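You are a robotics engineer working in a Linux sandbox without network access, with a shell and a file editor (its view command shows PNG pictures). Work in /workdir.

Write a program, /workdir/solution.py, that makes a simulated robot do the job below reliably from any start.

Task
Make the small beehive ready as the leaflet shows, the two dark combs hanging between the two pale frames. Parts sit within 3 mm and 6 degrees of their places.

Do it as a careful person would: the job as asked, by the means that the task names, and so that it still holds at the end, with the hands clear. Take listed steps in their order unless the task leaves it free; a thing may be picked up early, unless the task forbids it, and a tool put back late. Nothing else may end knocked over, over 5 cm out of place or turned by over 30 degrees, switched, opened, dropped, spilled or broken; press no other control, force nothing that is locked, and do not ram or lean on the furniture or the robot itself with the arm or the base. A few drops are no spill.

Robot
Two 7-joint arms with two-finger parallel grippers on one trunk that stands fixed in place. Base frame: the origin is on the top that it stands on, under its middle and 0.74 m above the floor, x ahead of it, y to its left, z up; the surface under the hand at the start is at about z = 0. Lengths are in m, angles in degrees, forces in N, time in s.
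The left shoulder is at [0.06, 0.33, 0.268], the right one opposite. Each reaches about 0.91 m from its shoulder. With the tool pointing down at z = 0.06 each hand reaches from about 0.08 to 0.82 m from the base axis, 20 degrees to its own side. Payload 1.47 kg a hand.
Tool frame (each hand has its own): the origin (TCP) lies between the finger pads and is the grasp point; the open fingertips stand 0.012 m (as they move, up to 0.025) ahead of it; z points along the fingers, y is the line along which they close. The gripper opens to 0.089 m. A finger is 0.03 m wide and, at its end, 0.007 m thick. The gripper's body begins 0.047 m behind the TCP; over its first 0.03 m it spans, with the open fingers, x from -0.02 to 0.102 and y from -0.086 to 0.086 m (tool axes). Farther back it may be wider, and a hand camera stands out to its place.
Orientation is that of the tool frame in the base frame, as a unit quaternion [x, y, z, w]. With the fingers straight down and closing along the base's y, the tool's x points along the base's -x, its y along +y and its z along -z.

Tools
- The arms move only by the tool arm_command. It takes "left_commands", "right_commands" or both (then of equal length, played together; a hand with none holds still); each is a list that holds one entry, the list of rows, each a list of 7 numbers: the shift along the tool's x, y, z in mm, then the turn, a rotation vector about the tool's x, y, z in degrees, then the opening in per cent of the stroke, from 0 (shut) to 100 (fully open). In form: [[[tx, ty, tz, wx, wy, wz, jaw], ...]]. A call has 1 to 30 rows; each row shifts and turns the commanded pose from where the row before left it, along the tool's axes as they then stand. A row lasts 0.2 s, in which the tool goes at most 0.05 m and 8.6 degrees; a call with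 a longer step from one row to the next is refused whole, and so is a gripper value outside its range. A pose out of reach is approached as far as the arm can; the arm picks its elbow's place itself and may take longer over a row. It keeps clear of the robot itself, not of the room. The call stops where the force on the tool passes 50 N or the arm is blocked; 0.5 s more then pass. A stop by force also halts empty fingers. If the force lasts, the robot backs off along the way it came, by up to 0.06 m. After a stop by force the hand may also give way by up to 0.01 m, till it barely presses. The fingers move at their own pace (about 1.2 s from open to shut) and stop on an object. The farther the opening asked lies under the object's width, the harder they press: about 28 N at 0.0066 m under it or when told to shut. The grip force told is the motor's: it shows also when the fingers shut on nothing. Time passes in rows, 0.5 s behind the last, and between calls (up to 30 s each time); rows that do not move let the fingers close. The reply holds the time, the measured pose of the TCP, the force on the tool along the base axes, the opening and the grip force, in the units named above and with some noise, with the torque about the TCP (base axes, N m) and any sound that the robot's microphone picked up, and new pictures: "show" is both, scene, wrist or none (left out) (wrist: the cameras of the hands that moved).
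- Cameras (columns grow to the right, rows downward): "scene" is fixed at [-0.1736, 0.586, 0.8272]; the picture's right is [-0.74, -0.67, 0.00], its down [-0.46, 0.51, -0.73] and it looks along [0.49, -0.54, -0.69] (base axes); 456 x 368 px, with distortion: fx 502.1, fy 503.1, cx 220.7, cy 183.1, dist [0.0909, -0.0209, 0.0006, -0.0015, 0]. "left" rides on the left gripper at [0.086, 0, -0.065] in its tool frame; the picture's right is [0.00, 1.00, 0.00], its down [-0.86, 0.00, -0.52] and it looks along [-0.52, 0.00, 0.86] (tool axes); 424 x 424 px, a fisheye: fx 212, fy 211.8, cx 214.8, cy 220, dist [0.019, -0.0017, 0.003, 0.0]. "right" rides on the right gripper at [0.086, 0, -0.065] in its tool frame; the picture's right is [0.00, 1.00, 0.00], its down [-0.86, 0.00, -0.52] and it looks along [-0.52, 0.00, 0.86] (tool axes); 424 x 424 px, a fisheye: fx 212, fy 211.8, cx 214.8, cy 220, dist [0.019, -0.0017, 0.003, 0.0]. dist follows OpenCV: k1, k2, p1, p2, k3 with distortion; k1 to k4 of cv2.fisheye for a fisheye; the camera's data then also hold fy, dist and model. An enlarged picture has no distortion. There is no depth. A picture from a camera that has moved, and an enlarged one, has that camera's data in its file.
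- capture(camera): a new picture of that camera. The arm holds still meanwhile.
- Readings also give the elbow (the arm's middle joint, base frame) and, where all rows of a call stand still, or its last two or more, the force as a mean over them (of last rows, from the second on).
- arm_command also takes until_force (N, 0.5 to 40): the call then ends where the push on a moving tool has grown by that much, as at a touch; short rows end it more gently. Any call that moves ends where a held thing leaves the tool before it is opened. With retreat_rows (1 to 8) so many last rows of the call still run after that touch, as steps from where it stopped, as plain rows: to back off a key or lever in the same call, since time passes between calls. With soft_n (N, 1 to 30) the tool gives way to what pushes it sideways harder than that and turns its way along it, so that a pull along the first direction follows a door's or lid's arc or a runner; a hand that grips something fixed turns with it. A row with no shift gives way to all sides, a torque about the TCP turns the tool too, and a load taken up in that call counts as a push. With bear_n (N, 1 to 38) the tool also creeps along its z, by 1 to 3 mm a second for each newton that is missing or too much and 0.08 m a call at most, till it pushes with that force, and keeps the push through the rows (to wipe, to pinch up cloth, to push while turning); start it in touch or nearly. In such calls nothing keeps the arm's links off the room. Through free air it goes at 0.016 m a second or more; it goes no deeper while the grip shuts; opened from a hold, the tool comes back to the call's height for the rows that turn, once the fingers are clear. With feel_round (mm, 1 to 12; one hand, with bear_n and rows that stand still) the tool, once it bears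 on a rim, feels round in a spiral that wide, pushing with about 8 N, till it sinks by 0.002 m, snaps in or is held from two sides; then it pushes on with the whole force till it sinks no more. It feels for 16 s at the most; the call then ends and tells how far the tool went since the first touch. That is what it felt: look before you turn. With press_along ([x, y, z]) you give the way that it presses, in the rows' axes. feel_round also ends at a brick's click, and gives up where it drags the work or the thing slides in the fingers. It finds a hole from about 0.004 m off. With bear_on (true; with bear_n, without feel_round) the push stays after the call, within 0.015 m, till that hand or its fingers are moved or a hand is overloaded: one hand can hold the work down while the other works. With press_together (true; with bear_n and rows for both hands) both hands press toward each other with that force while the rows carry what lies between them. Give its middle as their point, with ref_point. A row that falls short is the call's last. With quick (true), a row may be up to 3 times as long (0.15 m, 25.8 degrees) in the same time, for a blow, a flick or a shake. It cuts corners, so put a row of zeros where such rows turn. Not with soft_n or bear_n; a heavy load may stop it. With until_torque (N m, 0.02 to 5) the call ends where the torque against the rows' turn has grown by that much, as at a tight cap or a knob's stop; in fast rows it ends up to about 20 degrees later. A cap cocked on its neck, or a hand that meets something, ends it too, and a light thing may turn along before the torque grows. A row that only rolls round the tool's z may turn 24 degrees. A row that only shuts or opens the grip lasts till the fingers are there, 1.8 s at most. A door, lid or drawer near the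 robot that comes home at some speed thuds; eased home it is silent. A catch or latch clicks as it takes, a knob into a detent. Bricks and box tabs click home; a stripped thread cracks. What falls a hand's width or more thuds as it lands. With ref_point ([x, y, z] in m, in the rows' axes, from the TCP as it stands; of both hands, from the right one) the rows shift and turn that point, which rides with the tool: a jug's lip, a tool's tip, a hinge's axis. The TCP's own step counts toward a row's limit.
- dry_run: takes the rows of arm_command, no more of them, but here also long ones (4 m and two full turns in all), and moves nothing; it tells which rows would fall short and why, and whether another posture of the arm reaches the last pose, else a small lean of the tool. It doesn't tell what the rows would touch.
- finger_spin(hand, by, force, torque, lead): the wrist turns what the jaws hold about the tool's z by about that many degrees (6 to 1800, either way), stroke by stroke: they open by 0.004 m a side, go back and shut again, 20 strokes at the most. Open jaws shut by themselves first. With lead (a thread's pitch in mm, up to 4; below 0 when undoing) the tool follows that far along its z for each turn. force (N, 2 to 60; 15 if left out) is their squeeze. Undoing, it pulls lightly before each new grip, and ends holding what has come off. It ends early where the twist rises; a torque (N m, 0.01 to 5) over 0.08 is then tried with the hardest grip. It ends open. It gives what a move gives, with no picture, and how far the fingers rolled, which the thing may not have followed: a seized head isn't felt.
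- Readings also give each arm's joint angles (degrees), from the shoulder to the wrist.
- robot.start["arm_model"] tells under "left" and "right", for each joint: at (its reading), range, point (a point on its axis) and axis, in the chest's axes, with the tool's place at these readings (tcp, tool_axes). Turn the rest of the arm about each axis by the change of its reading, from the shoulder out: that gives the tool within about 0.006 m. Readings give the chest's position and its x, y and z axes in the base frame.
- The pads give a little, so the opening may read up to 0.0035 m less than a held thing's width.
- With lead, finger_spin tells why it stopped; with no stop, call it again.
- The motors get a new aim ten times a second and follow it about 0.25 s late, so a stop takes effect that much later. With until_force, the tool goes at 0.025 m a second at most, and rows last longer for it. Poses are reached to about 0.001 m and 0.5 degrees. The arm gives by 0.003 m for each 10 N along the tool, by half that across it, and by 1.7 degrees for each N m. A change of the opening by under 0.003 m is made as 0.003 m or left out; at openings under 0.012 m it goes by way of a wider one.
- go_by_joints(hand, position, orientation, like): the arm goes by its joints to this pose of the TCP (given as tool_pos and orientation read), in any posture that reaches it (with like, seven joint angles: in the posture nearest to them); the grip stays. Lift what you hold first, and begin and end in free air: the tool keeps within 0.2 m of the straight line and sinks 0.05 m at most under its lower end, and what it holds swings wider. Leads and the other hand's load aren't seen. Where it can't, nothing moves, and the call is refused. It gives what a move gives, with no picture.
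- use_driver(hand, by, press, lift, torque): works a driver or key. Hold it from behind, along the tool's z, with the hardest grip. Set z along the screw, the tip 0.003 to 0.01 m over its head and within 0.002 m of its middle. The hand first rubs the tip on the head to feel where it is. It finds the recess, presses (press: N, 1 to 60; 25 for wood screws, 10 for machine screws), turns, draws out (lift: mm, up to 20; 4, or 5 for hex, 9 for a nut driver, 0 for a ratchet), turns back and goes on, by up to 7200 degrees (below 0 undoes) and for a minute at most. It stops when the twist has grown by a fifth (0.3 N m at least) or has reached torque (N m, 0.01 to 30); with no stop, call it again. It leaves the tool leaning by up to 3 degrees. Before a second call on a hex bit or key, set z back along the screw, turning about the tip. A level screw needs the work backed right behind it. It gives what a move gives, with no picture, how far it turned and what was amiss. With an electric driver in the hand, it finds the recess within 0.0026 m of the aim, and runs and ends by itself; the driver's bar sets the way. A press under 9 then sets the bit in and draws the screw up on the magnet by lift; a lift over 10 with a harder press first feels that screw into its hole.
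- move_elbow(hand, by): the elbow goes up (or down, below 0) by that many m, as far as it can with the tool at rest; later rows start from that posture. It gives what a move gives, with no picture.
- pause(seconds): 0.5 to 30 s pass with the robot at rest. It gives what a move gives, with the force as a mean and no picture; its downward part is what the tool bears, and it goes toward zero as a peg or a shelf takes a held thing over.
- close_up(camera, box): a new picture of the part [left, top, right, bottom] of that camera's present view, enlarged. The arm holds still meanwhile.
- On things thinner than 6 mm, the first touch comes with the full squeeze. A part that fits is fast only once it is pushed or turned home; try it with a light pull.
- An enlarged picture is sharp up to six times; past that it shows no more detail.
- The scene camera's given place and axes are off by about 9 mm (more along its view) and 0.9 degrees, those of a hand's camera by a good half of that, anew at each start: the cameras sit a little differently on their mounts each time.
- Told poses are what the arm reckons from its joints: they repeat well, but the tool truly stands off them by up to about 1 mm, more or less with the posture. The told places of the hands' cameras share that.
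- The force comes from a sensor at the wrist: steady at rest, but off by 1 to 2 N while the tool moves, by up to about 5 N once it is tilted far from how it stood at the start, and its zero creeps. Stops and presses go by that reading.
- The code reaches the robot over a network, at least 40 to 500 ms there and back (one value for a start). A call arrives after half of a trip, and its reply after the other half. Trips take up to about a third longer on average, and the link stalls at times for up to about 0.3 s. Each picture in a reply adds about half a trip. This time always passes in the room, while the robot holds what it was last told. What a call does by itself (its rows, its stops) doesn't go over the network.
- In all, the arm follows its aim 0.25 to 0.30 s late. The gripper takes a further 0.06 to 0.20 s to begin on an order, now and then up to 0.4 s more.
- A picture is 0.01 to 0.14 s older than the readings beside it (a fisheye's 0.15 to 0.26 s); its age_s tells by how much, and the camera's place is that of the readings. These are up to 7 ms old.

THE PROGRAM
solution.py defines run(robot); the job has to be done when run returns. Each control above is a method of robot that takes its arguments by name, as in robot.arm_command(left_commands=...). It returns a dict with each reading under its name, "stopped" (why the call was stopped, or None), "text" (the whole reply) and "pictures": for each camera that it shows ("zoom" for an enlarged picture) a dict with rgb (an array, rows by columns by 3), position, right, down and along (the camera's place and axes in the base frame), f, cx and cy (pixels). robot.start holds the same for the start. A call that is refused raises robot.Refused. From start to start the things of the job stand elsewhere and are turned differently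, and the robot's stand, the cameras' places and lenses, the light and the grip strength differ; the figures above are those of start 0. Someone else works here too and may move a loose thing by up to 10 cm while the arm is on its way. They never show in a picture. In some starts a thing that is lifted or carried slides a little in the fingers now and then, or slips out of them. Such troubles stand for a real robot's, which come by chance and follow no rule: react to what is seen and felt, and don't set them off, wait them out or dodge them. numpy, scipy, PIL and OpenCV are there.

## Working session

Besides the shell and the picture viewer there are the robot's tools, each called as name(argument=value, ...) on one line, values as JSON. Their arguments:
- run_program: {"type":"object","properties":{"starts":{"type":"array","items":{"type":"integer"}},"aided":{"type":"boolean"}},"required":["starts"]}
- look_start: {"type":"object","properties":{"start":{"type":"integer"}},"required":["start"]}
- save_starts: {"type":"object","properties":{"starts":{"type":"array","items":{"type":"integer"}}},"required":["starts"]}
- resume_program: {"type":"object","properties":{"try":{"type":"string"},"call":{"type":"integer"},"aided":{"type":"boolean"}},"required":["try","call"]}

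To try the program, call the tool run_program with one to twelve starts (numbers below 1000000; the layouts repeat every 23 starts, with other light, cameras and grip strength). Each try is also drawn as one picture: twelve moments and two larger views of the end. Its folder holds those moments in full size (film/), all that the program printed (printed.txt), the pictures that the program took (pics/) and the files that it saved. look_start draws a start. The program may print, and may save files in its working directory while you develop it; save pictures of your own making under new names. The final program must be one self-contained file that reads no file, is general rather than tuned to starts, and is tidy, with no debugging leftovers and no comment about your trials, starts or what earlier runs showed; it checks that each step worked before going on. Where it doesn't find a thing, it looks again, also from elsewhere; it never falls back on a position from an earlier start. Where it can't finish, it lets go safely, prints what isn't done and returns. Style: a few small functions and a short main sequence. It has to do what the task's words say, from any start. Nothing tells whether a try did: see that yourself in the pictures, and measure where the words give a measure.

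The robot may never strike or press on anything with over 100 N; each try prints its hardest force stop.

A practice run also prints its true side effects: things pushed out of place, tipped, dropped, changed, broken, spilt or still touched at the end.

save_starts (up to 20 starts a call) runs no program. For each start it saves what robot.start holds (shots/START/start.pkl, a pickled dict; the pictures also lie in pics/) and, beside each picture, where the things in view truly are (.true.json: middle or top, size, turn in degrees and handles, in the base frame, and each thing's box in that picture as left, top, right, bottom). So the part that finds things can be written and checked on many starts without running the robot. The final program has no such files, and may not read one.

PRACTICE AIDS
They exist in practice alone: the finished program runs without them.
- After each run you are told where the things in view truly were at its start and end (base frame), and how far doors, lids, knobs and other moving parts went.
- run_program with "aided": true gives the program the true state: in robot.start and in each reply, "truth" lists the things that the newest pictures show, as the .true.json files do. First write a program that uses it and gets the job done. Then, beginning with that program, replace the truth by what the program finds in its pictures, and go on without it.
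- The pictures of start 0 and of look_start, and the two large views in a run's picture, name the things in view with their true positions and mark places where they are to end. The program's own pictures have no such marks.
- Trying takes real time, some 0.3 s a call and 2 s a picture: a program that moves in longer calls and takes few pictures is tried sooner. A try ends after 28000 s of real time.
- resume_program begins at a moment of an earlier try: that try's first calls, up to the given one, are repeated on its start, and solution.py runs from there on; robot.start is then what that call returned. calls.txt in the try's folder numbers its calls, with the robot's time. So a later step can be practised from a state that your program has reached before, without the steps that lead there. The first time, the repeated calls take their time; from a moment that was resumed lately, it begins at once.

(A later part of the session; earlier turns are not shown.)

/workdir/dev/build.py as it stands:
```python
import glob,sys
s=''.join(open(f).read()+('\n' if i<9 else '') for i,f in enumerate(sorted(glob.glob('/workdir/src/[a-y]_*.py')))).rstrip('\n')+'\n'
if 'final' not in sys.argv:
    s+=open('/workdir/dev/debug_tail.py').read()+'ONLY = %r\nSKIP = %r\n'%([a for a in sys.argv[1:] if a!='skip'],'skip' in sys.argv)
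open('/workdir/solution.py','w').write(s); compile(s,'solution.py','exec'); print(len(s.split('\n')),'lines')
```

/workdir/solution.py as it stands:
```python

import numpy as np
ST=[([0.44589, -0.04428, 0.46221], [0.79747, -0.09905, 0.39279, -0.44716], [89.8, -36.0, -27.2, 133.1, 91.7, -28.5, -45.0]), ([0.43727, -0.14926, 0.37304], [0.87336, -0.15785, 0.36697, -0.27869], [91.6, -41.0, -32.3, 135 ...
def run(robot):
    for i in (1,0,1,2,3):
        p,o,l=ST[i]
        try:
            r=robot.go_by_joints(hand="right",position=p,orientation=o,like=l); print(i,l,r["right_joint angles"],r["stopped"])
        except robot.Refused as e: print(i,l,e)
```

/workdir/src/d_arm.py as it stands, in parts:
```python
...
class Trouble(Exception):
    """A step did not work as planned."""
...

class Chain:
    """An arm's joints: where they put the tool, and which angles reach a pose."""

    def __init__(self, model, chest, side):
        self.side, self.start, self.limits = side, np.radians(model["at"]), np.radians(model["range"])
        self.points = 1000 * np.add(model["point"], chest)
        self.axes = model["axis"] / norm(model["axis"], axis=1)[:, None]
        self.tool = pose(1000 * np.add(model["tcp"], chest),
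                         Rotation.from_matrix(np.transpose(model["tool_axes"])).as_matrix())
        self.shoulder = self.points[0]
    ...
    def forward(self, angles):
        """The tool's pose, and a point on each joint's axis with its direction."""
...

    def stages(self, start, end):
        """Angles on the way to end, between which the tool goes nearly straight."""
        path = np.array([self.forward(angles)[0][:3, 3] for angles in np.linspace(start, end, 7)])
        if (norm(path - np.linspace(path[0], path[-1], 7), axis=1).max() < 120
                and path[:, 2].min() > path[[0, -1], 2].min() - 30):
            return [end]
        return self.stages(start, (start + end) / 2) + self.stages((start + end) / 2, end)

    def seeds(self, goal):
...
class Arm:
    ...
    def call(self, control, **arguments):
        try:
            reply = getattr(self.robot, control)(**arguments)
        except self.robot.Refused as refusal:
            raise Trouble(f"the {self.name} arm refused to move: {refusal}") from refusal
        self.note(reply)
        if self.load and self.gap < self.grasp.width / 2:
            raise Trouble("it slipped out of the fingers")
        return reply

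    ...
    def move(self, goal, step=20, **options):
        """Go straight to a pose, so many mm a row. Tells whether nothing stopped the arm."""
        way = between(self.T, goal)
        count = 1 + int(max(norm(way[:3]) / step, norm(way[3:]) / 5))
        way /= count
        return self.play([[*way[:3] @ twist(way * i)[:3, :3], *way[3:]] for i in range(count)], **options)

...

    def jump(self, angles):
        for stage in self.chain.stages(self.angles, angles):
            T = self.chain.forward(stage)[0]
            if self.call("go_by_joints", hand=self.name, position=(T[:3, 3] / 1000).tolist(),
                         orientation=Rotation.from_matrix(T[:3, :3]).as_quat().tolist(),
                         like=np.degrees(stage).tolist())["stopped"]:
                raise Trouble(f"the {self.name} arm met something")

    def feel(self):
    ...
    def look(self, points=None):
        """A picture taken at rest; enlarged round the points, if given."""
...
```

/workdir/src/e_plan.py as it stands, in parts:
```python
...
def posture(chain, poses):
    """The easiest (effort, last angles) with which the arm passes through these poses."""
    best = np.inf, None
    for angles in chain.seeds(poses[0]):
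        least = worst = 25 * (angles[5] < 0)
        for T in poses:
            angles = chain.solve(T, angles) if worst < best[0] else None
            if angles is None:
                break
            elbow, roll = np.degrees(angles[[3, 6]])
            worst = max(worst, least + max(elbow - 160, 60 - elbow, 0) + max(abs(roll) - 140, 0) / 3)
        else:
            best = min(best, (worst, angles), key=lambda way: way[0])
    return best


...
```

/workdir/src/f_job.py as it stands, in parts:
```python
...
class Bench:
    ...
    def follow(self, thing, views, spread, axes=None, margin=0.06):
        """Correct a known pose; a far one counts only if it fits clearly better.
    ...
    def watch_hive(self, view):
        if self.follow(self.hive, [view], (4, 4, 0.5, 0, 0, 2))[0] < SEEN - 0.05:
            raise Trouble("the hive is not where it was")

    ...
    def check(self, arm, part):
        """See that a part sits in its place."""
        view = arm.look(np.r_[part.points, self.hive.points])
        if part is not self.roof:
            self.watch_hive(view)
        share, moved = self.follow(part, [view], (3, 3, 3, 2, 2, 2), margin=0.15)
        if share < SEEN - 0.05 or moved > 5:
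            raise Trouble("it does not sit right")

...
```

```bash
cd /workdir; cp -r src old/src_023; python3 - <<'E'
import re
def sub(f,a,b):
    s=open(f).read(); assert s.count(a)==1,(f,a,s.count(a)); open(f,'w').write(s.replace(a,b))
d='src/d_arm.py'
sub(d,'''class Chain:
''','''class Refusal(Trouble):
    """The robot finds no way for a move."""


class Chain:
''')
sub(d,'''    def stages(self, start, end):
        """Angles on the way to end, between which the tool goes nearly straight."""
        path = np.array([self.forward(angles)[0][:3, 3] for angles in np.linspace(start, end, 7)])
        if (norm(path - np.linspace(path[0], path[-1], 7), axis=1).max() < 120
                and path[:, 2].min() > path[[0, -1], 2].min() - 30):
            return [end]
        return self.stages(start, (start + end) / 2) + self.stages((start + end) / 2, end)
''','''    def straight(self, start, end):
        """Whether the tool goes nearly straight between these angles."""
        path = np.array([self.forward(angles)[0][:3, 3] for angles in np.linspace(start, end, 7)])
        return (norm(path - np.linspace(path[0], path[-1], 7), axis=1).max() < 120
                and path[:, 2].min() > path[[0, -1], 2].min() - 30)
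''')
sub(d,'''raise Trouble(f"the {self.name} arm refused to move: {refusal}") from refusal''','''raise Refusal(f"the {self.name} arm refused to move: {refusal}") from refusal''')
sub(d,'''    def jump(self, angles):
        for stage in self.chain.stages(self.angles, angles):
            T = self.chain.forward(stage)[0]
            if self.call("go_by_joints", hand=self.name, position=(T[:3, 3] / 1000).tolist(),
                         orientation=Rotation.from_matrix(T[:3, :3]).as_quat().tolist(),
                         like=np.degrees(stage).tolist())["stopped"]:
                raise Trouble(f"the {self.name} arm met something")
''','''    def swing(self, angles):
        T = self.chain.forward(angles)[0]
        if self.call("go_by_joints", hand=self.name, position=(T[:3, 3] / 1000).tolist(),
                     orientation=Rotation.from_matrix(T[:3, :3]).as_quat().tolist(),
                     like=np.degrees(angles).tolist())["stopped"]:
            raise Trouble(f"the {self.name} arm met something")

    def jump(self, angles, splits=4):
        """Go to these joint angles; by halves where the way is bent or refused."""
        if not splits:
            return self.swing(angles)
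        if self.chain.straight(self.angles, angles):
            with suppress(Refusal):
                return self.swing(angles)
        self.jump((self.angles + angles) / 2, splits - 1)
        self.jump(angles, splits - 1)
''')
sub('src/e_plan.py','least = worst = 25 * (angles[5] < 0)','least = worst = 90 * (angles[5] < 0)')
sub('src/f_job.py','''        view = arm.look(np.r_[part.points, self.hive.points])
        if part is not self.roof:
            self.watch_hive(view)
        share, moved = self.follow(part, [view], (3, 3, 3, 2, 2, 2), margin=0.15)
''','''        if part is not self.roof:
            self.watch_hive(arm.look(self.hive.points))
        share, moved = self.follow(part, [arm.look(part.points)], (3, 3, 3, 2, 2, 2), margin=0.15)
''')
E
cd dev; python3 build.py slide
```

```text
1439 lines
```

run_program(starts=[6,22,7,20], aided=true)

```text
start 6: the program ran to its end; ended at 474 s after 233 calls; force stops 0; side effects: none; picture: runs/024_start6/film.png
truly, at the start (base frame, m): hive box middle [0.217, 0.088, 0.06], turned -103.0 degrees; foundation frame middle [0.291, 0.305, 0.062], turned -92.0 degrees; comb frame middle [0.294, 0.385, 0.062], turned -92.0 degrees; comb frame middle [0.29, 0.265, 0.062], turned -92.0 degrees; foundation frame middle [0.293, 0.345, 0.062], turned -92.0 degrees; queen excluder middle [0.295, 0.433, 0.061], turned -92.0 degrees; entrance slide middle [0.183, 0.403, 0.005], turned 57.0 degrees; feeder trough middle [0.209, 0.593, 0.049], turned 175.0 degrees; cork float middle [0.419, 0.119, 0.045], turned -28.0 degrees; cork float middle [0.35, 0.534, 0.045], turned -101.0 degrees; crown board middle [0.291, -0.19, 0.012], turned -91.0 degrees; queen cage middle [0.266, -0.419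, 0.027], turned -60.0 degrees; hive roof middle [0.453, -0.215, 0.029], turned 90.0 degrees; leaflet middle [0.665, 0.116, 0.133], turned -91.0 degrees; frame holder middle [0.293, 0.365, 0.051], turned -92.0 degrees
truly, at the end (base frame, m): hive box middle [0.217, 0.088, 0.06], turned -103.0 degrees; foundation frame middle [0.291, 0.305, 0.062], turned -92.0 degrees; comb frame middle [0.294, 0.385, 0.062], turned -92.0 degrees; comb frame middle [0.29, 0.265, 0.062], turned -92.0 degrees; foundation frame middle [0.293, 0.345, 0.062], turned -92.0 degrees; queen excluder middle [0.295, 0.433, 0.061], turned -92.0 degrees; entrance slide middle [0.183, 0.403, 0.005], turned 57.0 degrees; feeder trough middle [0.209, 0.593, 0.049], turned 175.0 degrees; cork float middle [0.419, 0.119, 0.045], turned -28.0 degrees; cork float middle [0.35, 0.534, 0.045], turned -101.0 degrees; crown board middle [0.291, -0.19, 0.012], turned -91.0 degrees; queen cage middle [0.266, -0.419, 0.027], turned -60.0 degrees; feed bung middle [0.113, -0.133, 0.01], turned 141.0 degrees; hive roof middle [0.453, -0.215, 0.029], turned 90.0 degrees; cherry jar middle [0.265, -1.04, 0.041], turned -10.0 degrees
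entrance slide: no arm can reach it
entrance slide: no arm can reach it
entrance slide: no arm can reach it
entrance slide: no arm can reach it
entrance slide: no arm can reach it
entrance slide: no arm can reach it
Stopped: no arm can reach it. Not done: entrance slide

start 22: the program ran to its end; ended at 355 s after 200 calls; force stops 0; side effects: none; picture: runs/024_start22/film.png
truly, at the start (base frame, m): hive box middle [0.311, 0.199, 0.06], turned -88.0 degrees; foundation frame middle [0.228, 0.454, 0.062], turned -117.0 degrees; comb frame middle [0.265, 0.526, 0.062], turned -117.0 degrees; comb frame middle [0.21, 0.419, 0.062], turned -117.0 degrees; foundation frame middle [0.247, 0.49, 0.062], turned -117.0 degrees; queen excluder middle [0.287, 0.568, 0.061], turned -117.0 degrees; entrance slide middle [0.185, 0.267, 0.005], turned 90.0 degrees; feeder trough middle [0.458, 0.456, 0.049], turned -97.0 degrees; cork float middle [0.489, 0.239, 0.045], turned -170.0 degrees; cork float middle [0.448, 0.568, 0.045], turned 162.0 degrees; crown board middle [0.192, -0.053, 0.012], turned -173.0 degrees; queen cage middle [0.374, -0.17, 0.027], turned 141.0 degrees; feed bung middle [0.286, -0.172, 0.01], turned 52.0 degrees; hive roof middle [0.508, -0.114, 0.029], turned 87.0 degrees; frame holder middle [0.256, 0.508, 0.051], turned -117.0 degrees
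truly, at the end (base frame, m): hive box middle [0.312, 0.199, 0.06], turned -88.0 degrees; foundation frame middle [0.228, 0.454, 0.062], turned -117.0 degrees; comb frame middle [0.265, 0.526, 0.062], turned -117.0 degrees; comb frame middle [0.21, 0.419, 0.062], turned -117.0 degrees; foundation frame middle [0.247, 0.49, 0.062], turned -117.0 degrees; queen excluder middle [0.287, 0.568, 0.061], turned -117.0 degrees; entrance slide middle [0.247, 0.237, 0.042], turned -87.0 degrees; feeder trough middle [0.458, 0.456, 0.049], turned -97.0 degrees; cork float middle [0.489, 0.239, 0.045], turned -170.0 degrees; cork float middle [0.448, 0.568, 0.045], turned 162.0 degrees; crown board middle [0.192, -0.053, 0.012], turned -173.0 degrees; queen cage middle [0.374, -0.17, 0.027], turned 141.0 degrees; feed bung middle [0.286, -0.172, 0.01], turned 52.0 degrees; hive roof middle [0.508, -0.114, 0.029], turned 87.0 degrees; cherry jar middle [0.265, -0.94, 0.041], turned -10.0 degrees; boiler thermometer middle [0.39, -0.98, 0.102], turned -90.0 degrees

start 7: the program ran to its end; ended at 331 s after 177 calls; force stops 0; side effects: none; picture: runs/024_start7/film.png
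truly, at the start (base frame, m): hive box middle [0.314, 0.2, 0.06], turned -164.0 degrees; foundation frame middle [0.28, 0.42, 0.062], turned -90.0 degrees; comb frame middle [0.28, 0.5, 0.062], turned -90.0 degrees; comb frame middle [0.28, 0.38, 0.062], turned -90.0 degrees; foundation frame middle [0.28, 0.46, 0.062], turned -90.0 degrees; queen excluder middle [0.28, 0.548, 0.061], turned -90.0 degrees; entrance slide middle [0.174, 0.472, 0.005], turned -176.0 degrees; feeder trough middle [0.412, 0.416, 0.049], turned -11.0 degrees; cork float middle [0.484, 0.596, 0.045], turned 93.0 degrees; cork float middle [0.502, 0.367, 0.045], turned -124.0 degrees; crown board middle [0.271, -0.065, 0.012], turned -91.0 degrees; queen cage middle [0.054, 0.079, 0.027], turned -138.0 degrees; feed bung middle [0.365, -0.347, 0.01], turned -174.0 degrees; hive roof middle [0.47, -0.11, 0.029], turned -103.0 degrees; honey crock middle [0.68, -0.25, 0.05], turned -90.0 degrees; leaflet middle [0.672, 0.304, 0.133], turned -83.0 degrees
truly, at the end (base frame, m): hive box middle [0.314, 0.199, 0.06], turned -164.0 degrees; foundation frame middle [0.28, 0.42, 0.062], turned -90.0 degrees; comb frame middle [0.28, 0.5, 0.062], turned -90.0 degrees; comb frame middle [0.28, 0.38, 0.062], turned -90.0 degrees; foundation frame middle [0.28, 0.46, 0.062], turned -90.0 degrees; queen excluder middle [0.28, 0.548, 0.061], turned -90.0 degrees; entrance slide middle [0.335, 0.271, 0.042], turned -165.0 degrees; feeder trough middle [0.412, 0.416, 0.049], turned -11.0 degrees; cork float middle [0.484, 0.596, 0.045], turned 93.0 degrees; cork float middle [0.502, 0.367, 0.045], turned -124.0 degrees; crown board middle [0.271, -0.065, 0.012], turned -91.0 degrees; queen cage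 middle [0.054, 0.079, 0.027], turned -138.0 degrees; feed bung middle [0.365, -0.347, 0.01], turned -174.0 degrees; hive roof middle [0.47, -0.11, 0.029], turned -103.0 degrees; cherry jar middle [0.265, -0.94, 0.041], turned -10.0 degrees; boiler thermometer middle [0.39, -0.98, 0.102], turned -90.0 degrees

start 20: the program ran to its end; ended at 470 s after 233 calls; force stops 0; side effects: none; picture: runs/024_start20/film.png
truly, at the start (base frame, m): hive box middle [0.22, -0.161, 0.06], turned -171.0 degrees; foundation frame middle [0.303, 0.045, 0.062], turned -83.0 degrees; comb frame middle [0.294, 0.124, 0.062], turned -83.0 degrees; comb frame middle [0.308, 0.005, 0.062], turned -83.0 degrees; foundation frame middle [0.298, 0.085, 0.062], turned -83.0 degrees; queen excluder middle [0.288, 0.172, 0.061], turned -83.0 degrees; entrance slide middle [0.229, 0.199, 0.008], turned -62.0 degrees; feeder trough middle [0.47, -0.007, 0.049], turned -32.0 degrees; cork float middle [0.425, 0.126, 0.045], turned -76.0 degrees; cork float middle [0.157, 0.04, 0.045], turned 88.0 degrees; crown board middle [0.286, -0.408, 0.012], turned -86.0 degrees; queen cage middle [0.384, -0.701, 0.027], turned 141.0 degrees; feed bung middle [0.097, -0.522, 0.01], turned 66.0 degrees; hive roof middle [0.51, -0.51, 0.029], turned -97.0 degrees; frame holder middle [0.296, 0.104, 0.051], turned -83.0 degrees; leaflet middle [0.668, -0.105, 0.133], turned -87.0 degrees
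truly, at the end (base frame, m): hive box middle [0.22, -0.161, 0.06], turned -171.0 degrees; foundation frame middle [0.303, 0.045, 0.062], turned -83.0 degrees; comb frame middle [0.294, 0.124, 0.062], turned -83.0 degrees; comb frame middle [0.308, 0.005, 0.062], turned -83.0 degrees; foundation frame middle [0.298, 0.085, 0.062], turned -83.0 degrees; queen excluder middle [0.288, 0.172, 0.061], turned -83.0 degrees; entrance slide middle [0.229, 0.199, 0.008], turned -62.0 degrees; feeder trough middle [0.47, -0.007, 0.049], turned -32.0 degrees; cork float middle [0.425, 0.126, 0.045], turned -76.0 degrees; cork float middle [0.157, 0.04, 0.045], turned 88.0 degrees; crown board middle [0.286, -0.408, 0.012], turned -86.0 degrees; queen cage middle [0.384, -0.701, 0.027], turned 141.0 degrees; feed bung middle [0.097, -0.522, 0.01], turned 66.0 degrees; hive roof middle [0.51, -0.51, 0.029], turned -97.0 degrees; cage holder middle [0.282, -0.645, 0.025], turned -90.0 degrees
entrance slide: no arm can reach it
entrance slide: no arm can reach it
entrance slide: no arm can reach it
entrance slide: no arm can reach it
entrance slide: no arm can reach it
entrance slide: no arm can reach it
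Stopped: no arm can reach it. Not done: entrance slide
```

```bash
cd /workdir/dev; python3 build.py skip
```

```text
1439 lines
```

run_program(starts=[6,20,9,11,12,13,14,16,18,19,1,2], aided=true)

```text
start 6: the program ran to its end; ended at 1504 s after 895 calls; force stops 0; side effects: none; picture: runs/025_start6/film.png
truly, at the start (base frame, m): hive box middle [0.217, 0.088, 0.06], turned -103.0 degrees; foundation frame middle [0.291, 0.305, 0.062], turned -92.0 degrees; comb frame middle [0.294, 0.385, 0.062], turned -92.0 degrees; comb frame middle [0.29, 0.265, 0.062], turned -92.0 degrees; foundation frame middle [0.293, 0.345, 0.062], turned -92.0 degrees; queen excluder middle [0.295, 0.433, 0.061], turned -92.0 degrees; entrance slide middle [0.183, 0.403, 0.005], turned 57.0 degrees; feeder trough middle [0.209, 0.593, 0.049], turned 175.0 degrees; cork float middle [0.419, 0.119, 0.045], turned -28.0 degrees; cork float middle [0.35, 0.534, 0.045], turned -101.0 degrees; crown board middle [0.291, -0.19, 0.012], turned -91.0 degrees; queen cage middle [0.266, -0.419, 0.027], turned -60.0 degrees; hive roof middle [0.453, -0.215, 0.029], turned 90.0 degrees; leaflet middle [0.665, 0.116, 0.133], turned -91.0 degrees; frame holder middle [0.293, 0.365, 0.051], turned -92.0 degrees
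truly, at the end (base frame, m): hive box middle [0.217, 0.088, 0.06], turned -103.0 degrees; foundation frame middle [0.25, 0.169, 0.066], turned -104.0 degrees; comb frame middle [0.234, 0.098, 0.066], turned -103.0 degrees; comb frame middle [0.242, 0.132, 0.066], turned -103.0 degrees; foundation frame middle [0.225, 0.063, 0.066], turned 77.0 degrees; queen excluder middle [0.221, 0.039, 0.061], turned -103.0 degrees; entrance slide middle [0.183, 0.403, 0.005], turned 57.0 degrees; feeder trough middle [0.212, 0.007, 0.061], turned 77.0 degrees; cork float middle [0.237, 0.001, 0.061], turned -103.0 degrees; cork float middle [0.185, 0.012, 0.061], turned -103.0 degrees; crown board middle [0.231, 0.085, 0.124], turned -104.0 degrees; queen cage middle [0.239, 0.115, 0.106], turned 41.0 degrees; hive roof middle [0.231, 0.086, 0.135], turned -103.0 degrees; cherry jar middle [0.265, -1.04, 0.041], turned -10.0 degrees
entrance slide: the left arm refused to move: it found no way there; nothing moved
entrance slide: the left arm refused to move: it found no way there; nothing moved
entrance slide: the left arm refused to move: it found no way there; nothing moved
entrance slide: the left arm refused to move: it found no way there; nothing moved
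entrance slide: the left arm refused to move: it found no way there; nothing moved
entrance slide: the left arm refused to move: it found no way there; nothing moved
crown board: it would not go in

start 20: the program ran to its end; ended at 1256 s after 704 calls; force stops 1, the hardest at 65 N; side effects: none; picture: runs/025_start20/film.png
truly, at the start (base frame, m): hive box middle [0.22, -0.161, 0.06], turned -171.0 degrees; foundation frame middle [0.303, 0.045, 0.062], turned -83.0 degrees; comb frame middle [0.294, 0.124, 0.062], turned -83.0 degrees; comb frame middle [0.308, 0.005, 0.062], turned -83.0 degrees; foundation frame middle [0.298, 0.085, 0.062], turned -83.0 degrees; queen excluder middle [0.288, 0.172, 0.061], turned -83.0 degrees; entrance slide middle [0.229, 0.199, 0.008], turned -62.0 degrees; feeder trough middle [0.47, -0.007, 0.049], turned -32.0 degrees; cork float middle [0.425, 0.126, 0.045], turned -76.0 degrees; cork float middle [0.157, 0.04, 0.045], turned 88.0 degrees; crown board middle [0.286, -0.408, 0.012], turned -86.0 degrees; queen cage middle [0.384, -0.701, 0.027], turned 141.0 degrees; feed bung middle [0.097, -0.522, 0.01], turned 66.0 degrees; hive roof middle [0.51, -0.51, 0.029], turned -97.0 degrees; frame holder middle [0.296, 0.104, 0.051], turned -83.0 degrees; leaflet middle [0.668, -0.105, 0.133], turned -87.0 degrees
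truly, at the end (base frame, m): hive box middle [0.22, -0.161, 0.06], turned -171.0 degrees; foundation frame middle [0.307, -0.163, 0.066], turned -172.0 degrees; comb frame middle [0.271, -0.169, 0.066], turned 9.0 degrees; comb frame middle [0.236, -0.174, 0.066], turned 9.0 degrees; foundation frame middle [0.199, -0.18, 0.066], turned 8.0 degrees; queen excluder middle [0.176, -0.183, 0.061], turned 9.0 degrees; entrance slide middle [0.251, -0.092, 0.042], turned -171.0 degrees; feeder trough middle [0.143, -0.187, 0.061], turned -171.0 degrees; cork float middle [0.138, -0.16, 0.061], turned 9.0 degrees; cork float middle [0.146, -0.212, 0.061], turned -170.0 degrees; crown board middle [0.222, -0.176, 0.124], turned -172.0 degrees; feed bung middle [0.142, -0.188, 0.123], turned -136.0 degrees; hive roof middle [0.221, -0.176, 0.135], turned 9.0 degrees; cage holder middle [0.282, -0.645, 0.025], turned -90.0 degrees
pale frame: it does not sit right

start 9: the program ran to its end; ended at 1041 s after 624 calls; force stops 0; side effects: none; picture: runs/025_start9/film.png
truly, at the start (base frame, m): hive box middle [0.262, -0.207, 0.06], turned 90.0 degrees; foundation frame middle [0.146, 0.012, 0.062], turned -97.0 degrees; comb frame middle [0.155, 0.091, 0.062], turned -97.0 degrees; comb frame middle [0.142, -0.028, 0.062], turned -97.0 degrees; foundation frame middle [0.151, 0.052, 0.062], turned -97.0 degrees; queen excluder middle [0.161, 0.139, 0.061], turned -97.0 degrees; entrance slide middle [0.51, 0.05, 0.005], turned 37.0 degrees; feeder trough middle [0.396, 0.025, 0.049], turned 21.0 degrees; cork float middle [0.473, -0.155, 0.045], turned -108.0 degrees; cork float middle [0.268, 0.267, 0.045], turned 87.0 degrees;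 crown board middle [0.194, -0.466, 0.012], turned -91.0 degrees; queen cage middle [0.124, -0.615, 0.027], turned -68.0 degrees; feed bung middle [0.412, -0.696, 0.01], turned 55.0 degrees; hive roof middle [0.498, -0.488, 0.029], turned -89.0 degrees; leaflet middle [0.674, -0.074, 0.133], turned -100.0 degrees; cage holder middle [0.282, -0.645, 0.025], turned -90.0 degrees
truly, at the end (base frame, m): hive box middle [0.257, -0.212, 0.06], turned 90.0 degrees; entrance slide middle [0.321, -0.253, 0.042], turned 90.0 degrees; crown board middle [0.242, -0.212, 0.124], turned 90.0 degrees; queen cage middle [0.243, -0.244, 0.106], turned 49.0 degrees; feed bung middle [0.241, -0.131, 0.123], turned -154.0 degrees; hive roof middle [0.244, -0.212, 0.135], turned -90.0 degrees; cage holder middle [0.282, -0.645, 0.025], turned -90.0 degrees
feed bung: it does not sit right

start 11: the program ran to its end; ended at 1175 s after 650 calls; force stops 0; side effects: none; picture: runs/025_start11/film.png
truly, at the start (base frame, m): hive box middle [0.328, 0.115, 0.06], turned -13.0 degrees; foundation frame middle [0.268, 0.317, 0.062], turned -77.0 degrees; comb frame middle [0.25, 0.395, 0.062], turned -77.0 degrees; comb frame middle [0.276, 0.278, 0.062], turned -77.0 degrees; foundation frame middle [0.259, 0.356, 0.062], turned -77.0 degrees; queen excluder middle [0.24, 0.442, 0.061], turned -77.0 degrees; entrance slide middle [0.371, 0.559, 0.005], turned -12.0 degrees; feeder trough middle [0.41, 0.471, 0.049], turned 93.0 degrees; cork float middle [0.463, 0.355, 0.045], turned -109.0 degrees; cork float middle [0.471, 0.285, 0.045], turned 59.0 degrees; crown board middle [0.281, -0.172, 0.012], turned -90.0 degrees; queen cage middle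 [0.359, -0.406, 0.027], turned 88.0 degrees; feed bung middle [0.126, -0.064, 0.01], turned 168.0 degrees; hive roof middle [0.518, -0.157, 0.029], turned -168.0 degrees; leaflet middle [0.651, 0.187, 0.133], turned -88.0 degrees; frame holder middle [0.255, 0.376, 0.051], turned -77.0 degrees
truly, at the end (base frame, m): hive box middle [0.323, 0.121, 0.06], turned -11.0 degrees; entrance slide middle [0.27, 0.066, 0.042], turned -11.0 degrees; crown board middle [0.325, 0.134, 0.124], turned -11.0 degrees; queen cage middle [0.295, 0.14, 0.106], turned 72.0 degrees; feed bung middle [0.404, 0.117, 0.123], turned 154.0 degrees; hive roof middle [0.326, 0.136, 0.135], turned 169.0 degrees; cherry jar middle [0.265, -1.04, 0.041], turned -10.0 degrees
feeder trough: it slipped out of the fingers
feed bung: it does not sit right

start 12: the program ran to its end; ended at 1306 s after 889 calls; force stops 0; side effects: none; picture: runs/025_start12/film.png
truly, at the start (base frame, m): hive box middle [0.246, 0.094, 0.06], turned -28.0 degrees; foundation frame middle [0.335, 0.336, 0.062], turned -87.0 degrees; comb frame middle [0.331, 0.416, 0.062], turned -87.0 degrees; comb frame middle [0.337, 0.296, 0.062], turned -87.0 degrees; foundation frame middle [0.333, 0.376, 0.062], turned -87.0 degrees; queen excluder middle [0.329, 0.464, 0.061], turned -87.0 degrees; entrance slide middle [0.305, 0.586, 0.005], turned -132.0 degrees; feeder trough middle [0.467, 0.09, 0.049], turned 143.0 degrees; cork float middle [0.167, 0.438, 0.045], turned -81.0 degrees; cork float middle [0.475, 0.488, 0.045], turned 148.0 degrees; crown board middle [0.275, -0.19, 0.012], turned -90.0 degrees; queen cage middle [0.116, -0.216, 0.027], turned 128.0 degrees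; feed bung middle [0.27, -0.41, 0.01], turned -114.0 degrees; hive roof middle [0.457, -0.209, 0.029], turned -100.0 degrees; frame holder middle [0.332, 0.396, 0.051], turned -87.0 degrees; leaflet middle [0.649, 0.236, 0.133], turned -89.0 degrees
truly, at the end (base frame, m): hive box middle [0.252, 0.117, 0.06], turned -35.0 degrees; crown board middle [0.262, 0.129, 0.124], turned -35.0 degrees; queen cage middle [0.237, 0.148, 0.106], turned -56.0 degrees; feed bung middle [0.328, 0.083, 0.123], turned -149.0 degrees; hive roof middle [0.26, 0.129, 0.135], turned 145.0 degrees; cherry jar middle [0.265, -1.04, 0.041], turned -10.0 degrees
entrance slide: it does not sit right
entrance slide: it would not go in
feed bung: it is not where it was
queen cage: it does not sit right

start 13: the program ran to its end; ended at 939 s after 614 calls; force stops 0; side effects: none; picture: runs/025_start13/film.png
truly, at the start (base frame, m): hive box middle [0.248, 0.117, 0.06], turned 25.0 degrees; foundation frame middle [0.273, 0.362, 0.062], turned -73.0 degrees; comb frame middle [0.25, 0.439, 0.062], turned -73.0 degrees; comb frame middle [0.285, 0.324, 0.062], turned -73.0 degrees; foundation frame middle [0.262, 0.401, 0.062], turned -73.0 degrees; queen excluder middle [0.236, 0.485, 0.061], turned -73.0 degrees; entrance slide middle [0.53, 0.446, 0.005], turned 165.0 degrees; feeder trough middle [0.461, 0.343, 0.049], turned -14.0 degrees; cork float middle [0.437, 0.625, 0.045], turned 128.0 degrees; cork float middle [0.565, 0.536, 0.045], turned -16.0 degrees; crown board middle [0.285, -0.186, 0.012], turned -83.0 degrees; queen cage middle [0.154, -0.081, 0.027], turned -46.0 degrees; feed bung middle [0.166, -0.192, 0.01], turned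 112.0 degrees; hive roof middle [0.466, -0.198, 0.029], turned -86.0 degrees; leaflet middle [0.672, 0.176, 0.133], turned -89.0 degrees; frame holder middle [0.256, 0.42, 0.051], turned -73.0 degrees
truly, at the end (base frame, m): hive box middle [0.244, 0.12, 0.06], turned 25.0 degrees; comb frame middle [0.193, 0.113, 0.066], turned -155.0 degrees; entrance slide middle [0.235, 0.045, 0.042], turned 25.0 degrees; crown board middle [0.238, 0.134, 0.124], turned 25.0 degrees; queen cage middle [0.21, 0.121, 0.106], turned -170.0 degrees; feed bung middle [0.313, 0.169, 0.123], turned 136.0 degrees; hive roof middle [0.238, 0.133, 0.135], turned -155.0 degrees; cherry jar middle [0.265, -1.04, 0.041], turned -10.0 degrees
feed bung: it does not sit right

start 14: the program ran to its end; ended at 1240 s after 832 calls; force stops 0; side effects: none; picture: runs/025_start14/film.png
truly, at the start (base frame, m): hive box middle [0.298, 0.058, 0.06], turned -176.0 degrees; foundation frame middle [0.263, 0.336, 0.062], turned -114.0 degrees; comb frame middle [0.296, 0.409, 0.062], turned -114.0 degrees; comb frame middle [0.247, 0.299, 0.062], turned -114.0 degrees; foundation frame middle [0.28, 0.372, 0.062], turned -114.0 degrees; queen excluder middle [0.316, 0.452, 0.061], turned -114.0 degrees; entrance slide middle [0.474, 0.471, 0.005], turned -54.0 degrees; feeder trough middle [0.47, 0.314, 0.049], turned 129.0 degrees; cork float middle [0.492, 0.412, 0.045], turned 9.0 degrees; cork float middle [0.328, 0.618, 0.045], turned 97.0 degrees; crown board middle [0.17, -0.15, 0.012], turned -4.0 degrees; queen cage middle [0.479, -0.398, 0.027], turned 30.0 degrees; feed bung middle [0.292, -0.257, 0.018], turned -17.0 degrees; hive roof middle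 [0.498, -0.194, 0.029], turned -89.0 degrees; frame holder middle [0.288, 0.39, 0.051], turned -114.0 degrees
truly, at the end (base frame, m): hive box middle [0.298, 0.058, 0.06], turned -176.0 degrees; comb frame middle [0.348, 0.046, 0.066], turned -177.0 degrees; entrance slide middle [0.334, 0.124, 0.042], turned -176.0 degrees; crown board middle [0.298, 0.044, 0.124], turned -177.0 degrees; queen cage middle [0.493, -0.385, 0.01], turned -30.0 degrees; feed bung middle [0.217, 0.04, 0.123], turned 10.0 degrees; hive roof middle [0.498, -0.194, 0.029], turned -89.0 degrees; cherry jar middle [0.265, -1.04, 0.041], turned -10.0 degrees
crown board: it slid in the fingers
feed bung: the fingers met something
feed bung: the fingers met something
queen cage: it slipped out of the fingers
queen cage: it is not to be seen
queen cage: it is not where it was
queen cage: it is not to be seen
queen cage: it is not where it was
queen cage: it is not where it was
Stopped: it is not where it was. Not done: queen cage, roof

start 16: the program ran to its end; ended at 1001 s after 597 calls; force stops 0; side effects: none; picture: runs/025_start16/film.png
truly, at the start (base frame, m): hive box middle [0.321, -0.018, 0.06], turned -1.0 degrees; foundation frame middle [0.243, 0.16, 0.062], turned -82.0 degrees; comb frame middle [0.231, 0.239, 0.062], turned -82.0 degrees; comb frame middle [0.249, 0.12, 0.062], turned -82.0 degrees; foundation frame middle [0.237, 0.199, 0.062], turned -82.0 degrees; queen excluder middle [0.224, 0.286, 0.061], turned -82.0 degrees; entrance slide middle [0.459, 0.131, 0.005], turned 41.0 degrees; feeder trough middle [0.326, 0.457, 0.049], turned 46.0 degrees; cork float middle [0.439, 0.254, 0.045], turned -157.0 degrees; cork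 float middle [0.355, 0.368, 0.045], turned -90.0 degrees; crown board middle [0.263, -0.266, 0.012], turned -87.0 degrees; queen cage middle [0.177, -0.527, 0.027], turned 155.0 degrees; feed bung middle [0.178, -0.443, 0.01], turned 110.0 degrees; hive roof middle [0.538, -0.327, 0.029], turned -168.0 degrees; frame holder middle [0.234, 0.219, 0.051], turned -82.0 degrees; leaflet middle [0.615, 0.058, 0.133], turned -89.0 degrees
truly, at the end (base frame, m): hive box middle [0.321, -0.018, 0.06], turned -1.0 degrees; foundation frame middle [0.345, -0.004, 0.066], turned -1.0 degrees; comb frame middle [0.272, -0.001, 0.066], turned -1.0 degrees; comb frame middle [0.309, -0.003, 0.066], turned 179.0 degrees; foundation frame middle [0.237, -0.002, 0.066], turned 179.0 degrees; queen excluder middle [0.37, -0.005, 0.061], turned -1.0 degrees; entrance slide middle [0.28, -0.08, 0.042], turned -2.0 degrees; feeder trough middle [0.402, -0.005, 0.061], turned -1.0 degrees; cork float middle [0.402, -0.031, 0.061], turned 178.0 degrees; cork float middle [0.403, 0.021, 0.061], turned -91.0 degrees; crown board middle [0.322, -0.004, 0.124], turned -1.0 degrees; queen cage middle [0.29, -0.004, 0.106], turned -130.0 degrees; feed bung middle [0.403, -0.005, 0.123], turned 104.0 degrees; hive roof middle [0.32, -0.003, 0.135], turned 179.0 degrees
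crown board: it is not where it was

start 18: the program ran to its end; ended at 1057 s after 555 calls; force stops 0; side effects: hive slide is still touched; picture: runs/025_start18/film.png
truly, at the start (base frame, m): hive box middle [0.337, -0.234, 0.06], turned -9.0 degrees; foundation frame middle [0.257, -0.036, 0.062], turned -93.0 degrees; comb frame middle [0.261, 0.044, 0.062], turned -93.0 degrees; comb frame middle [0.255, -0.076, 0.062], turned -93.0 degrees; foundation frame middle [0.259, 0.004, 0.062], turned -93.0 degrees; queen excluder middle [0.264, 0.092, 0.061], turned -93.0 degrees; entrance slide middle [0.271, 0.207, 0.005], turned -64.0 degrees; feeder trough middle [0.414, 0.037, 0.049], turned 18.0 degrees; cork float middle [0.091, -0.156, 0.045], turned 56.0 degrees; cork float middle [0.084, -0.041, 0.045], turned -86.0 degrees; crown board middle [0.079, -0.492, 0.012], turned -4.0 degrees; queen cage middle [0.168, -0.376, 0.027], turned -99.0 degrees; feed bung middle [0.273, -0.752, 0.01], turned 143.0 degrees; hive roof middle [0.405, -0.607, 0.029], turned 89.0 degrees; leaflet middle [0.601, -0.208, 0.133], turned -88.0 degrees; frame holder middle [0.26, 0.024, 0.051], turned -93.0 degrees
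truly, at the end (base frame, m): hive box middle [0.335, -0.233, 0.06], turned -9.0 degrees; foundation frame middle [0.361, -0.223, 0.066], turned -9.0 degrees; comb frame middle [0.288, -0.211, 0.066], turned -10.0 degrees; comb frame middle [0.323, -0.217, 0.066], turned -9.0 degrees; foundation frame middle [0.253, -0.205, 0.066], turned 171.0 degrees; queen excluder middle [0.384, -0.227, 0.061], turned -9.0 degrees; entrance slide middle [0.381, -0.011, 0.405], turned 178.0 degrees; feeder trough middle [0.417, -0.231, 0.061], turned -9.0 degrees; cork float middle [0.413, -0.253, 0.061], turned 81.0 degrees; cork float middle [0.421, -0.208, 0.061], turned -9.0 degrees; crown board middle [0.079, -0.492, 0.012], turned -4.0 degrees; queen cage middle [0.168, -0.376, 0.027], turned -99.0 degrees; feed bung middle [0.273, -0.752, 0.01], turned 143.0 degrees; hive roof middle [0.405, -0.607, 0.029], turned 89.0 degrees; frame holder middle [0.26, 0.024, 0.051], turned -93.0 degrees; leaflet middle [0.601, -0.208, 0.133], turned -88.0 degrees
pale frame: it does not sit right
pale frame: it does not sit right
entrance slide: the fingers met something
entrance slide: the right arm has no free way
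entrance slide: the right arm has no free way
entrance slide: the right arm has no free way
entrance slide: the right arm has no free way
entrance slide: the right arm has no free way
Stopped: the right arm has no free way. Not done: entrance slide, crown board, feed bung, queen cage, roof

start 19: the program ran to its end; ended at 951 s after 577 calls; force stops 0; side effects: none; picture: runs/025_start19/film.png
truly, at the start (base frame, m): hive box middle [0.326, -0.096, 0.06], turned 165.0 degrees; foundation frame middle [0.265, 0.101, 0.062], turned -91.0 degrees; comb frame middle [0.266, 0.181, 0.062], turned -91.0 degrees; comb frame middle [0.264, 0.061, 0.062], turned -91.0 degrees; foundation frame middle [0.265, 0.141, 0.062], turned -91.0 degrees; queen excluder middle [0.267, 0.229, 0.061], turned -91.0 degrees; entrance slide middle [0.421, 0.353, 0.005], turned 104.0 degrees; feeder trough middle [0.467, 0.098, 0.049], turned 114.0 degrees; cork float middle [0.075, 0.087, 0.045], turned 80.0 degrees; cork float middle [0.293, 0.428, 0.045], turned 141.0 degrees; crown board middle [0.22, -0.36, 0.012], turned 91.0 degrees; queen cage middle [0.379, -0.594, 0.027], turned -91.0 degrees; feed bung middle [0.344, -0.443, 0.01], turned -164.0 degrees; hive roof middle [0.507, -0.409, 0.029], turned -77.0 degrees; leaflet middle [0.664, 0.04, 0.133], turned -82.0 degrees; frame holder middle [0.266, 0.161, 0.051], turned -91.0 degrees
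truly, at the end (base frame, m): hive box middle [0.326, -0.096, 0.06], turned 165.0 degrees; foundation frame middle [0.3, -0.104, 0.066], turned 165.0 degrees; comb frame middle [0.37, -0.123, 0.066], turned -15.0 degrees; comb frame middle [0.334, -0.113, 0.066], turned 165.0 degrees; foundation frame middle [0.404, -0.132, 0.066], turned 165.0 degrees; queen excluder middle [0.277, -0.096, 0.061], turned -15.0 degrees; entrance slide middle [0.382, -0.045, 0.042], turned 166.0 degrees; feeder trough middle [0.245, -0.089, 0.061], turned 165.0 degrees; cork float middle [0.25, -0.065, 0.061], turned 165.0 degrees; cork float middle [0.238, -0.115, 0.061], turned 75.0 degrees; crown board middle [0.322, -0.11, 0.124], turned 165.0 degrees; queen cage middle [0.352, -0.118, 0.106], turned -78.0 degrees; feed bung middle [0.242, -0.088, 0.123], turned 90.0 degrees; hive roof middle [0.322, -0.109, 0.135], turned -15.0 degrees

start 1: the program ran to its end; ended at 1185 s after 727 calls; force stops 0; side effects: none; picture: runs/025_start1/film.png
truly, at the start (base frame, m): hive box middle [0.224, 0.133, 0.06], turned -180.0 degrees; foundation frame middle [0.279, 0.318, 0.062], turned -67.0 degrees; comb frame middle [0.247, 0.392, 0.062], turned -67.0 degrees; comb frame middle [0.294, 0.282, 0.062], turned -67.0 degrees; foundation frame middle [0.263, 0.355, 0.062], turned -67.0 degrees; queen excluder middle [0.228, 0.436, 0.061], turned -67.0 degrees; entrance slide middle [0.221, 0.644, 0.005], turned 157.0 degrees; feeder trough middle [0.458, 0.398, 0.049], turned 156.0 degrees; cork float middle [0.424, 0.564, 0.045], turned 80.0 degrees; cork float middle [0.466, 0.243, 0.045], turned 46.0 degrees; crown board middle [0.219, -0.115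, 0.012], turned -7.0 degrees; queen cage middle [0.164, -0.283, 0.027], turned -125.0 degrees; feed bung middle [0.344, -0.356, 0.01], turned -38.0 degrees; hive roof middle [0.49, -0.089, 0.029], turned -88.0 degrees; frame holder middle [0.255, 0.374, 0.051], turned -67.0 degrees; leaflet middle [0.653, 0.35, 0.133], turned -85.0 degrees
truly, at the end (base frame, m): hive box middle [0.225, 0.133, 0.06], turned -180.0 degrees; foundation frame middle [0.31, 0.12, 0.066], turned 0.0 degrees; comb frame middle [0.238, 0.118, 0.066], turned -179.0 degrees; comb frame middle [0.275, 0.12, 0.066], turned 0.0 degrees; foundation frame middle [0.201, 0.118, 0.066], turned -180.0 degrees; queen excluder middle [0.177, 0.119, 0.061], turned -179.0 degrees; entrance slide middle [0.264, 0.197, 0.042], turned -178.0 degrees; feeder trough middle [0.145, 0.118, 0.061], turned 0.0 degrees; cork float middle [0.144, 0.141, 0.061], turned -91.0 degrees; cork float middle [0.145, 0.091, 0.061], turned 90.0 degrees; crown board middle [0.226, 0.118, 0.124], turned -180.0 degrees; queen cage middle [0.256, 0.118, 0.106], turned -124.0 degrees; feed bung middle [0.143, 0.117, 0.123], turned 25.0 degrees; hive roof middle [0.224, 0.119, 0.135], turned 0.0 degrees; cherry jar middle [0.265, -0.94, 0.041], turned -10.0 degrees; boiler thermometer middle [0.39, -0.98, 0.102], turned -90.0 degrees
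pale frame: it slid in the fingers
pale frame: it does not sit right
pale frame: the fingers met something

start 2: the program ran to its end; ended at 990 s after 657 calls; force stops 0; side effects: none; picture: runs/025_start2/film.png
truly, at the start (base frame, m): hive box middle [0.322, -0.231, 0.06], turned 165.0 degrees; foundation frame middle [0.216, 0.007, 0.062], turned -93.0 degrees; comb frame middle [0.22, 0.087, 0.062], turned -93.0 degrees; comb frame middle [0.214, -0.033, 0.062], turned -93.0 degrees; foundation frame middle [0.218, 0.047, 0.062], turned -93.0 degrees; queen excluder middle [0.222, 0.135, 0.061], turned -93.0 degrees; entrance slide middle [0.441, 0.139, 0.005], turned 64.0 degrees; feeder trough middle [0.421, 0.021, 0.049], turned -159.0 degrees; cork float middle [0.524, 0.146, 0.045], turned -60.0 degrees; cork float middle [0.3, 0.274, 0.045], turned 153.0 degrees; crown board middle [0.12, -0.53, 0.012], turned -19.0 degrees; queen cage middle [0.291, -0.841, 0.027], turned -139.0 degrees; feed bung middle [0.08, -0.672, 0.01], turned -73.0 degrees; hive roof middle [0.432, -0.654, 0.029], turned -112.0 degrees; cage holder middle [0.232, -0.695, 0.025], turned -90.0 degrees; leaflet middle [0.596, -0.22, 0.133], turned -94.0 degrees
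truly, at the end (base frame, m): hive box middle [0.322, -0.231, 0.06], turned 165.0 degrees; foundation frame middle [0.399, -0.264, 0.07], turned -13.0 degrees; comb frame middle [0.33, -0.249, 0.066], turned -15.0 degrees; comb frame middle [0.366, -0.259, 0.066], turned 165.0 degrees; foundation frame middle [0.296, -0.239, 0.066], turned -14.0 degrees; queen excluder middle [0.272, -0.233, 0.061], turned -15.0 degrees; entrance slide middle [0.441, 0.139, 0.005], turned 64.0 degrees; feeder trough middle [0.241, -0.225, 0.061], turned -15.0 degrees; cork float middle [0.234, -0.249, 0.061], turned 165.0 degrees; cork float middle [0.247, -0.198, 0.061], turned -15.0 degrees; crown board middle [0.12, -0.53, 0.012], turned -19.0 degrees; queen cage middle [0.291, -0.841, 0.027], turned -139.0 degrees; feed bung middle [0.08, -0.672, 0.01], turned -73.0 degrees; hive roof middle [0.432, -0.654, 0.029], turned -112.0 degrees; cage holder middle [0.232, -0.695, 0.025], turned -90.0 degrees
float: it slipped out of the fingers
pale frame: it does not sit right
pale frame: the fingers met something
pale frame: it slipped out of the fingers
pale frame: the grip missed
pale frame: the grip missed
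pale frame: it is not where it was
Stopped: it is not where it was. Not done: pale frame, entrance slide, crown board, feed bung, queen cage, roof
```

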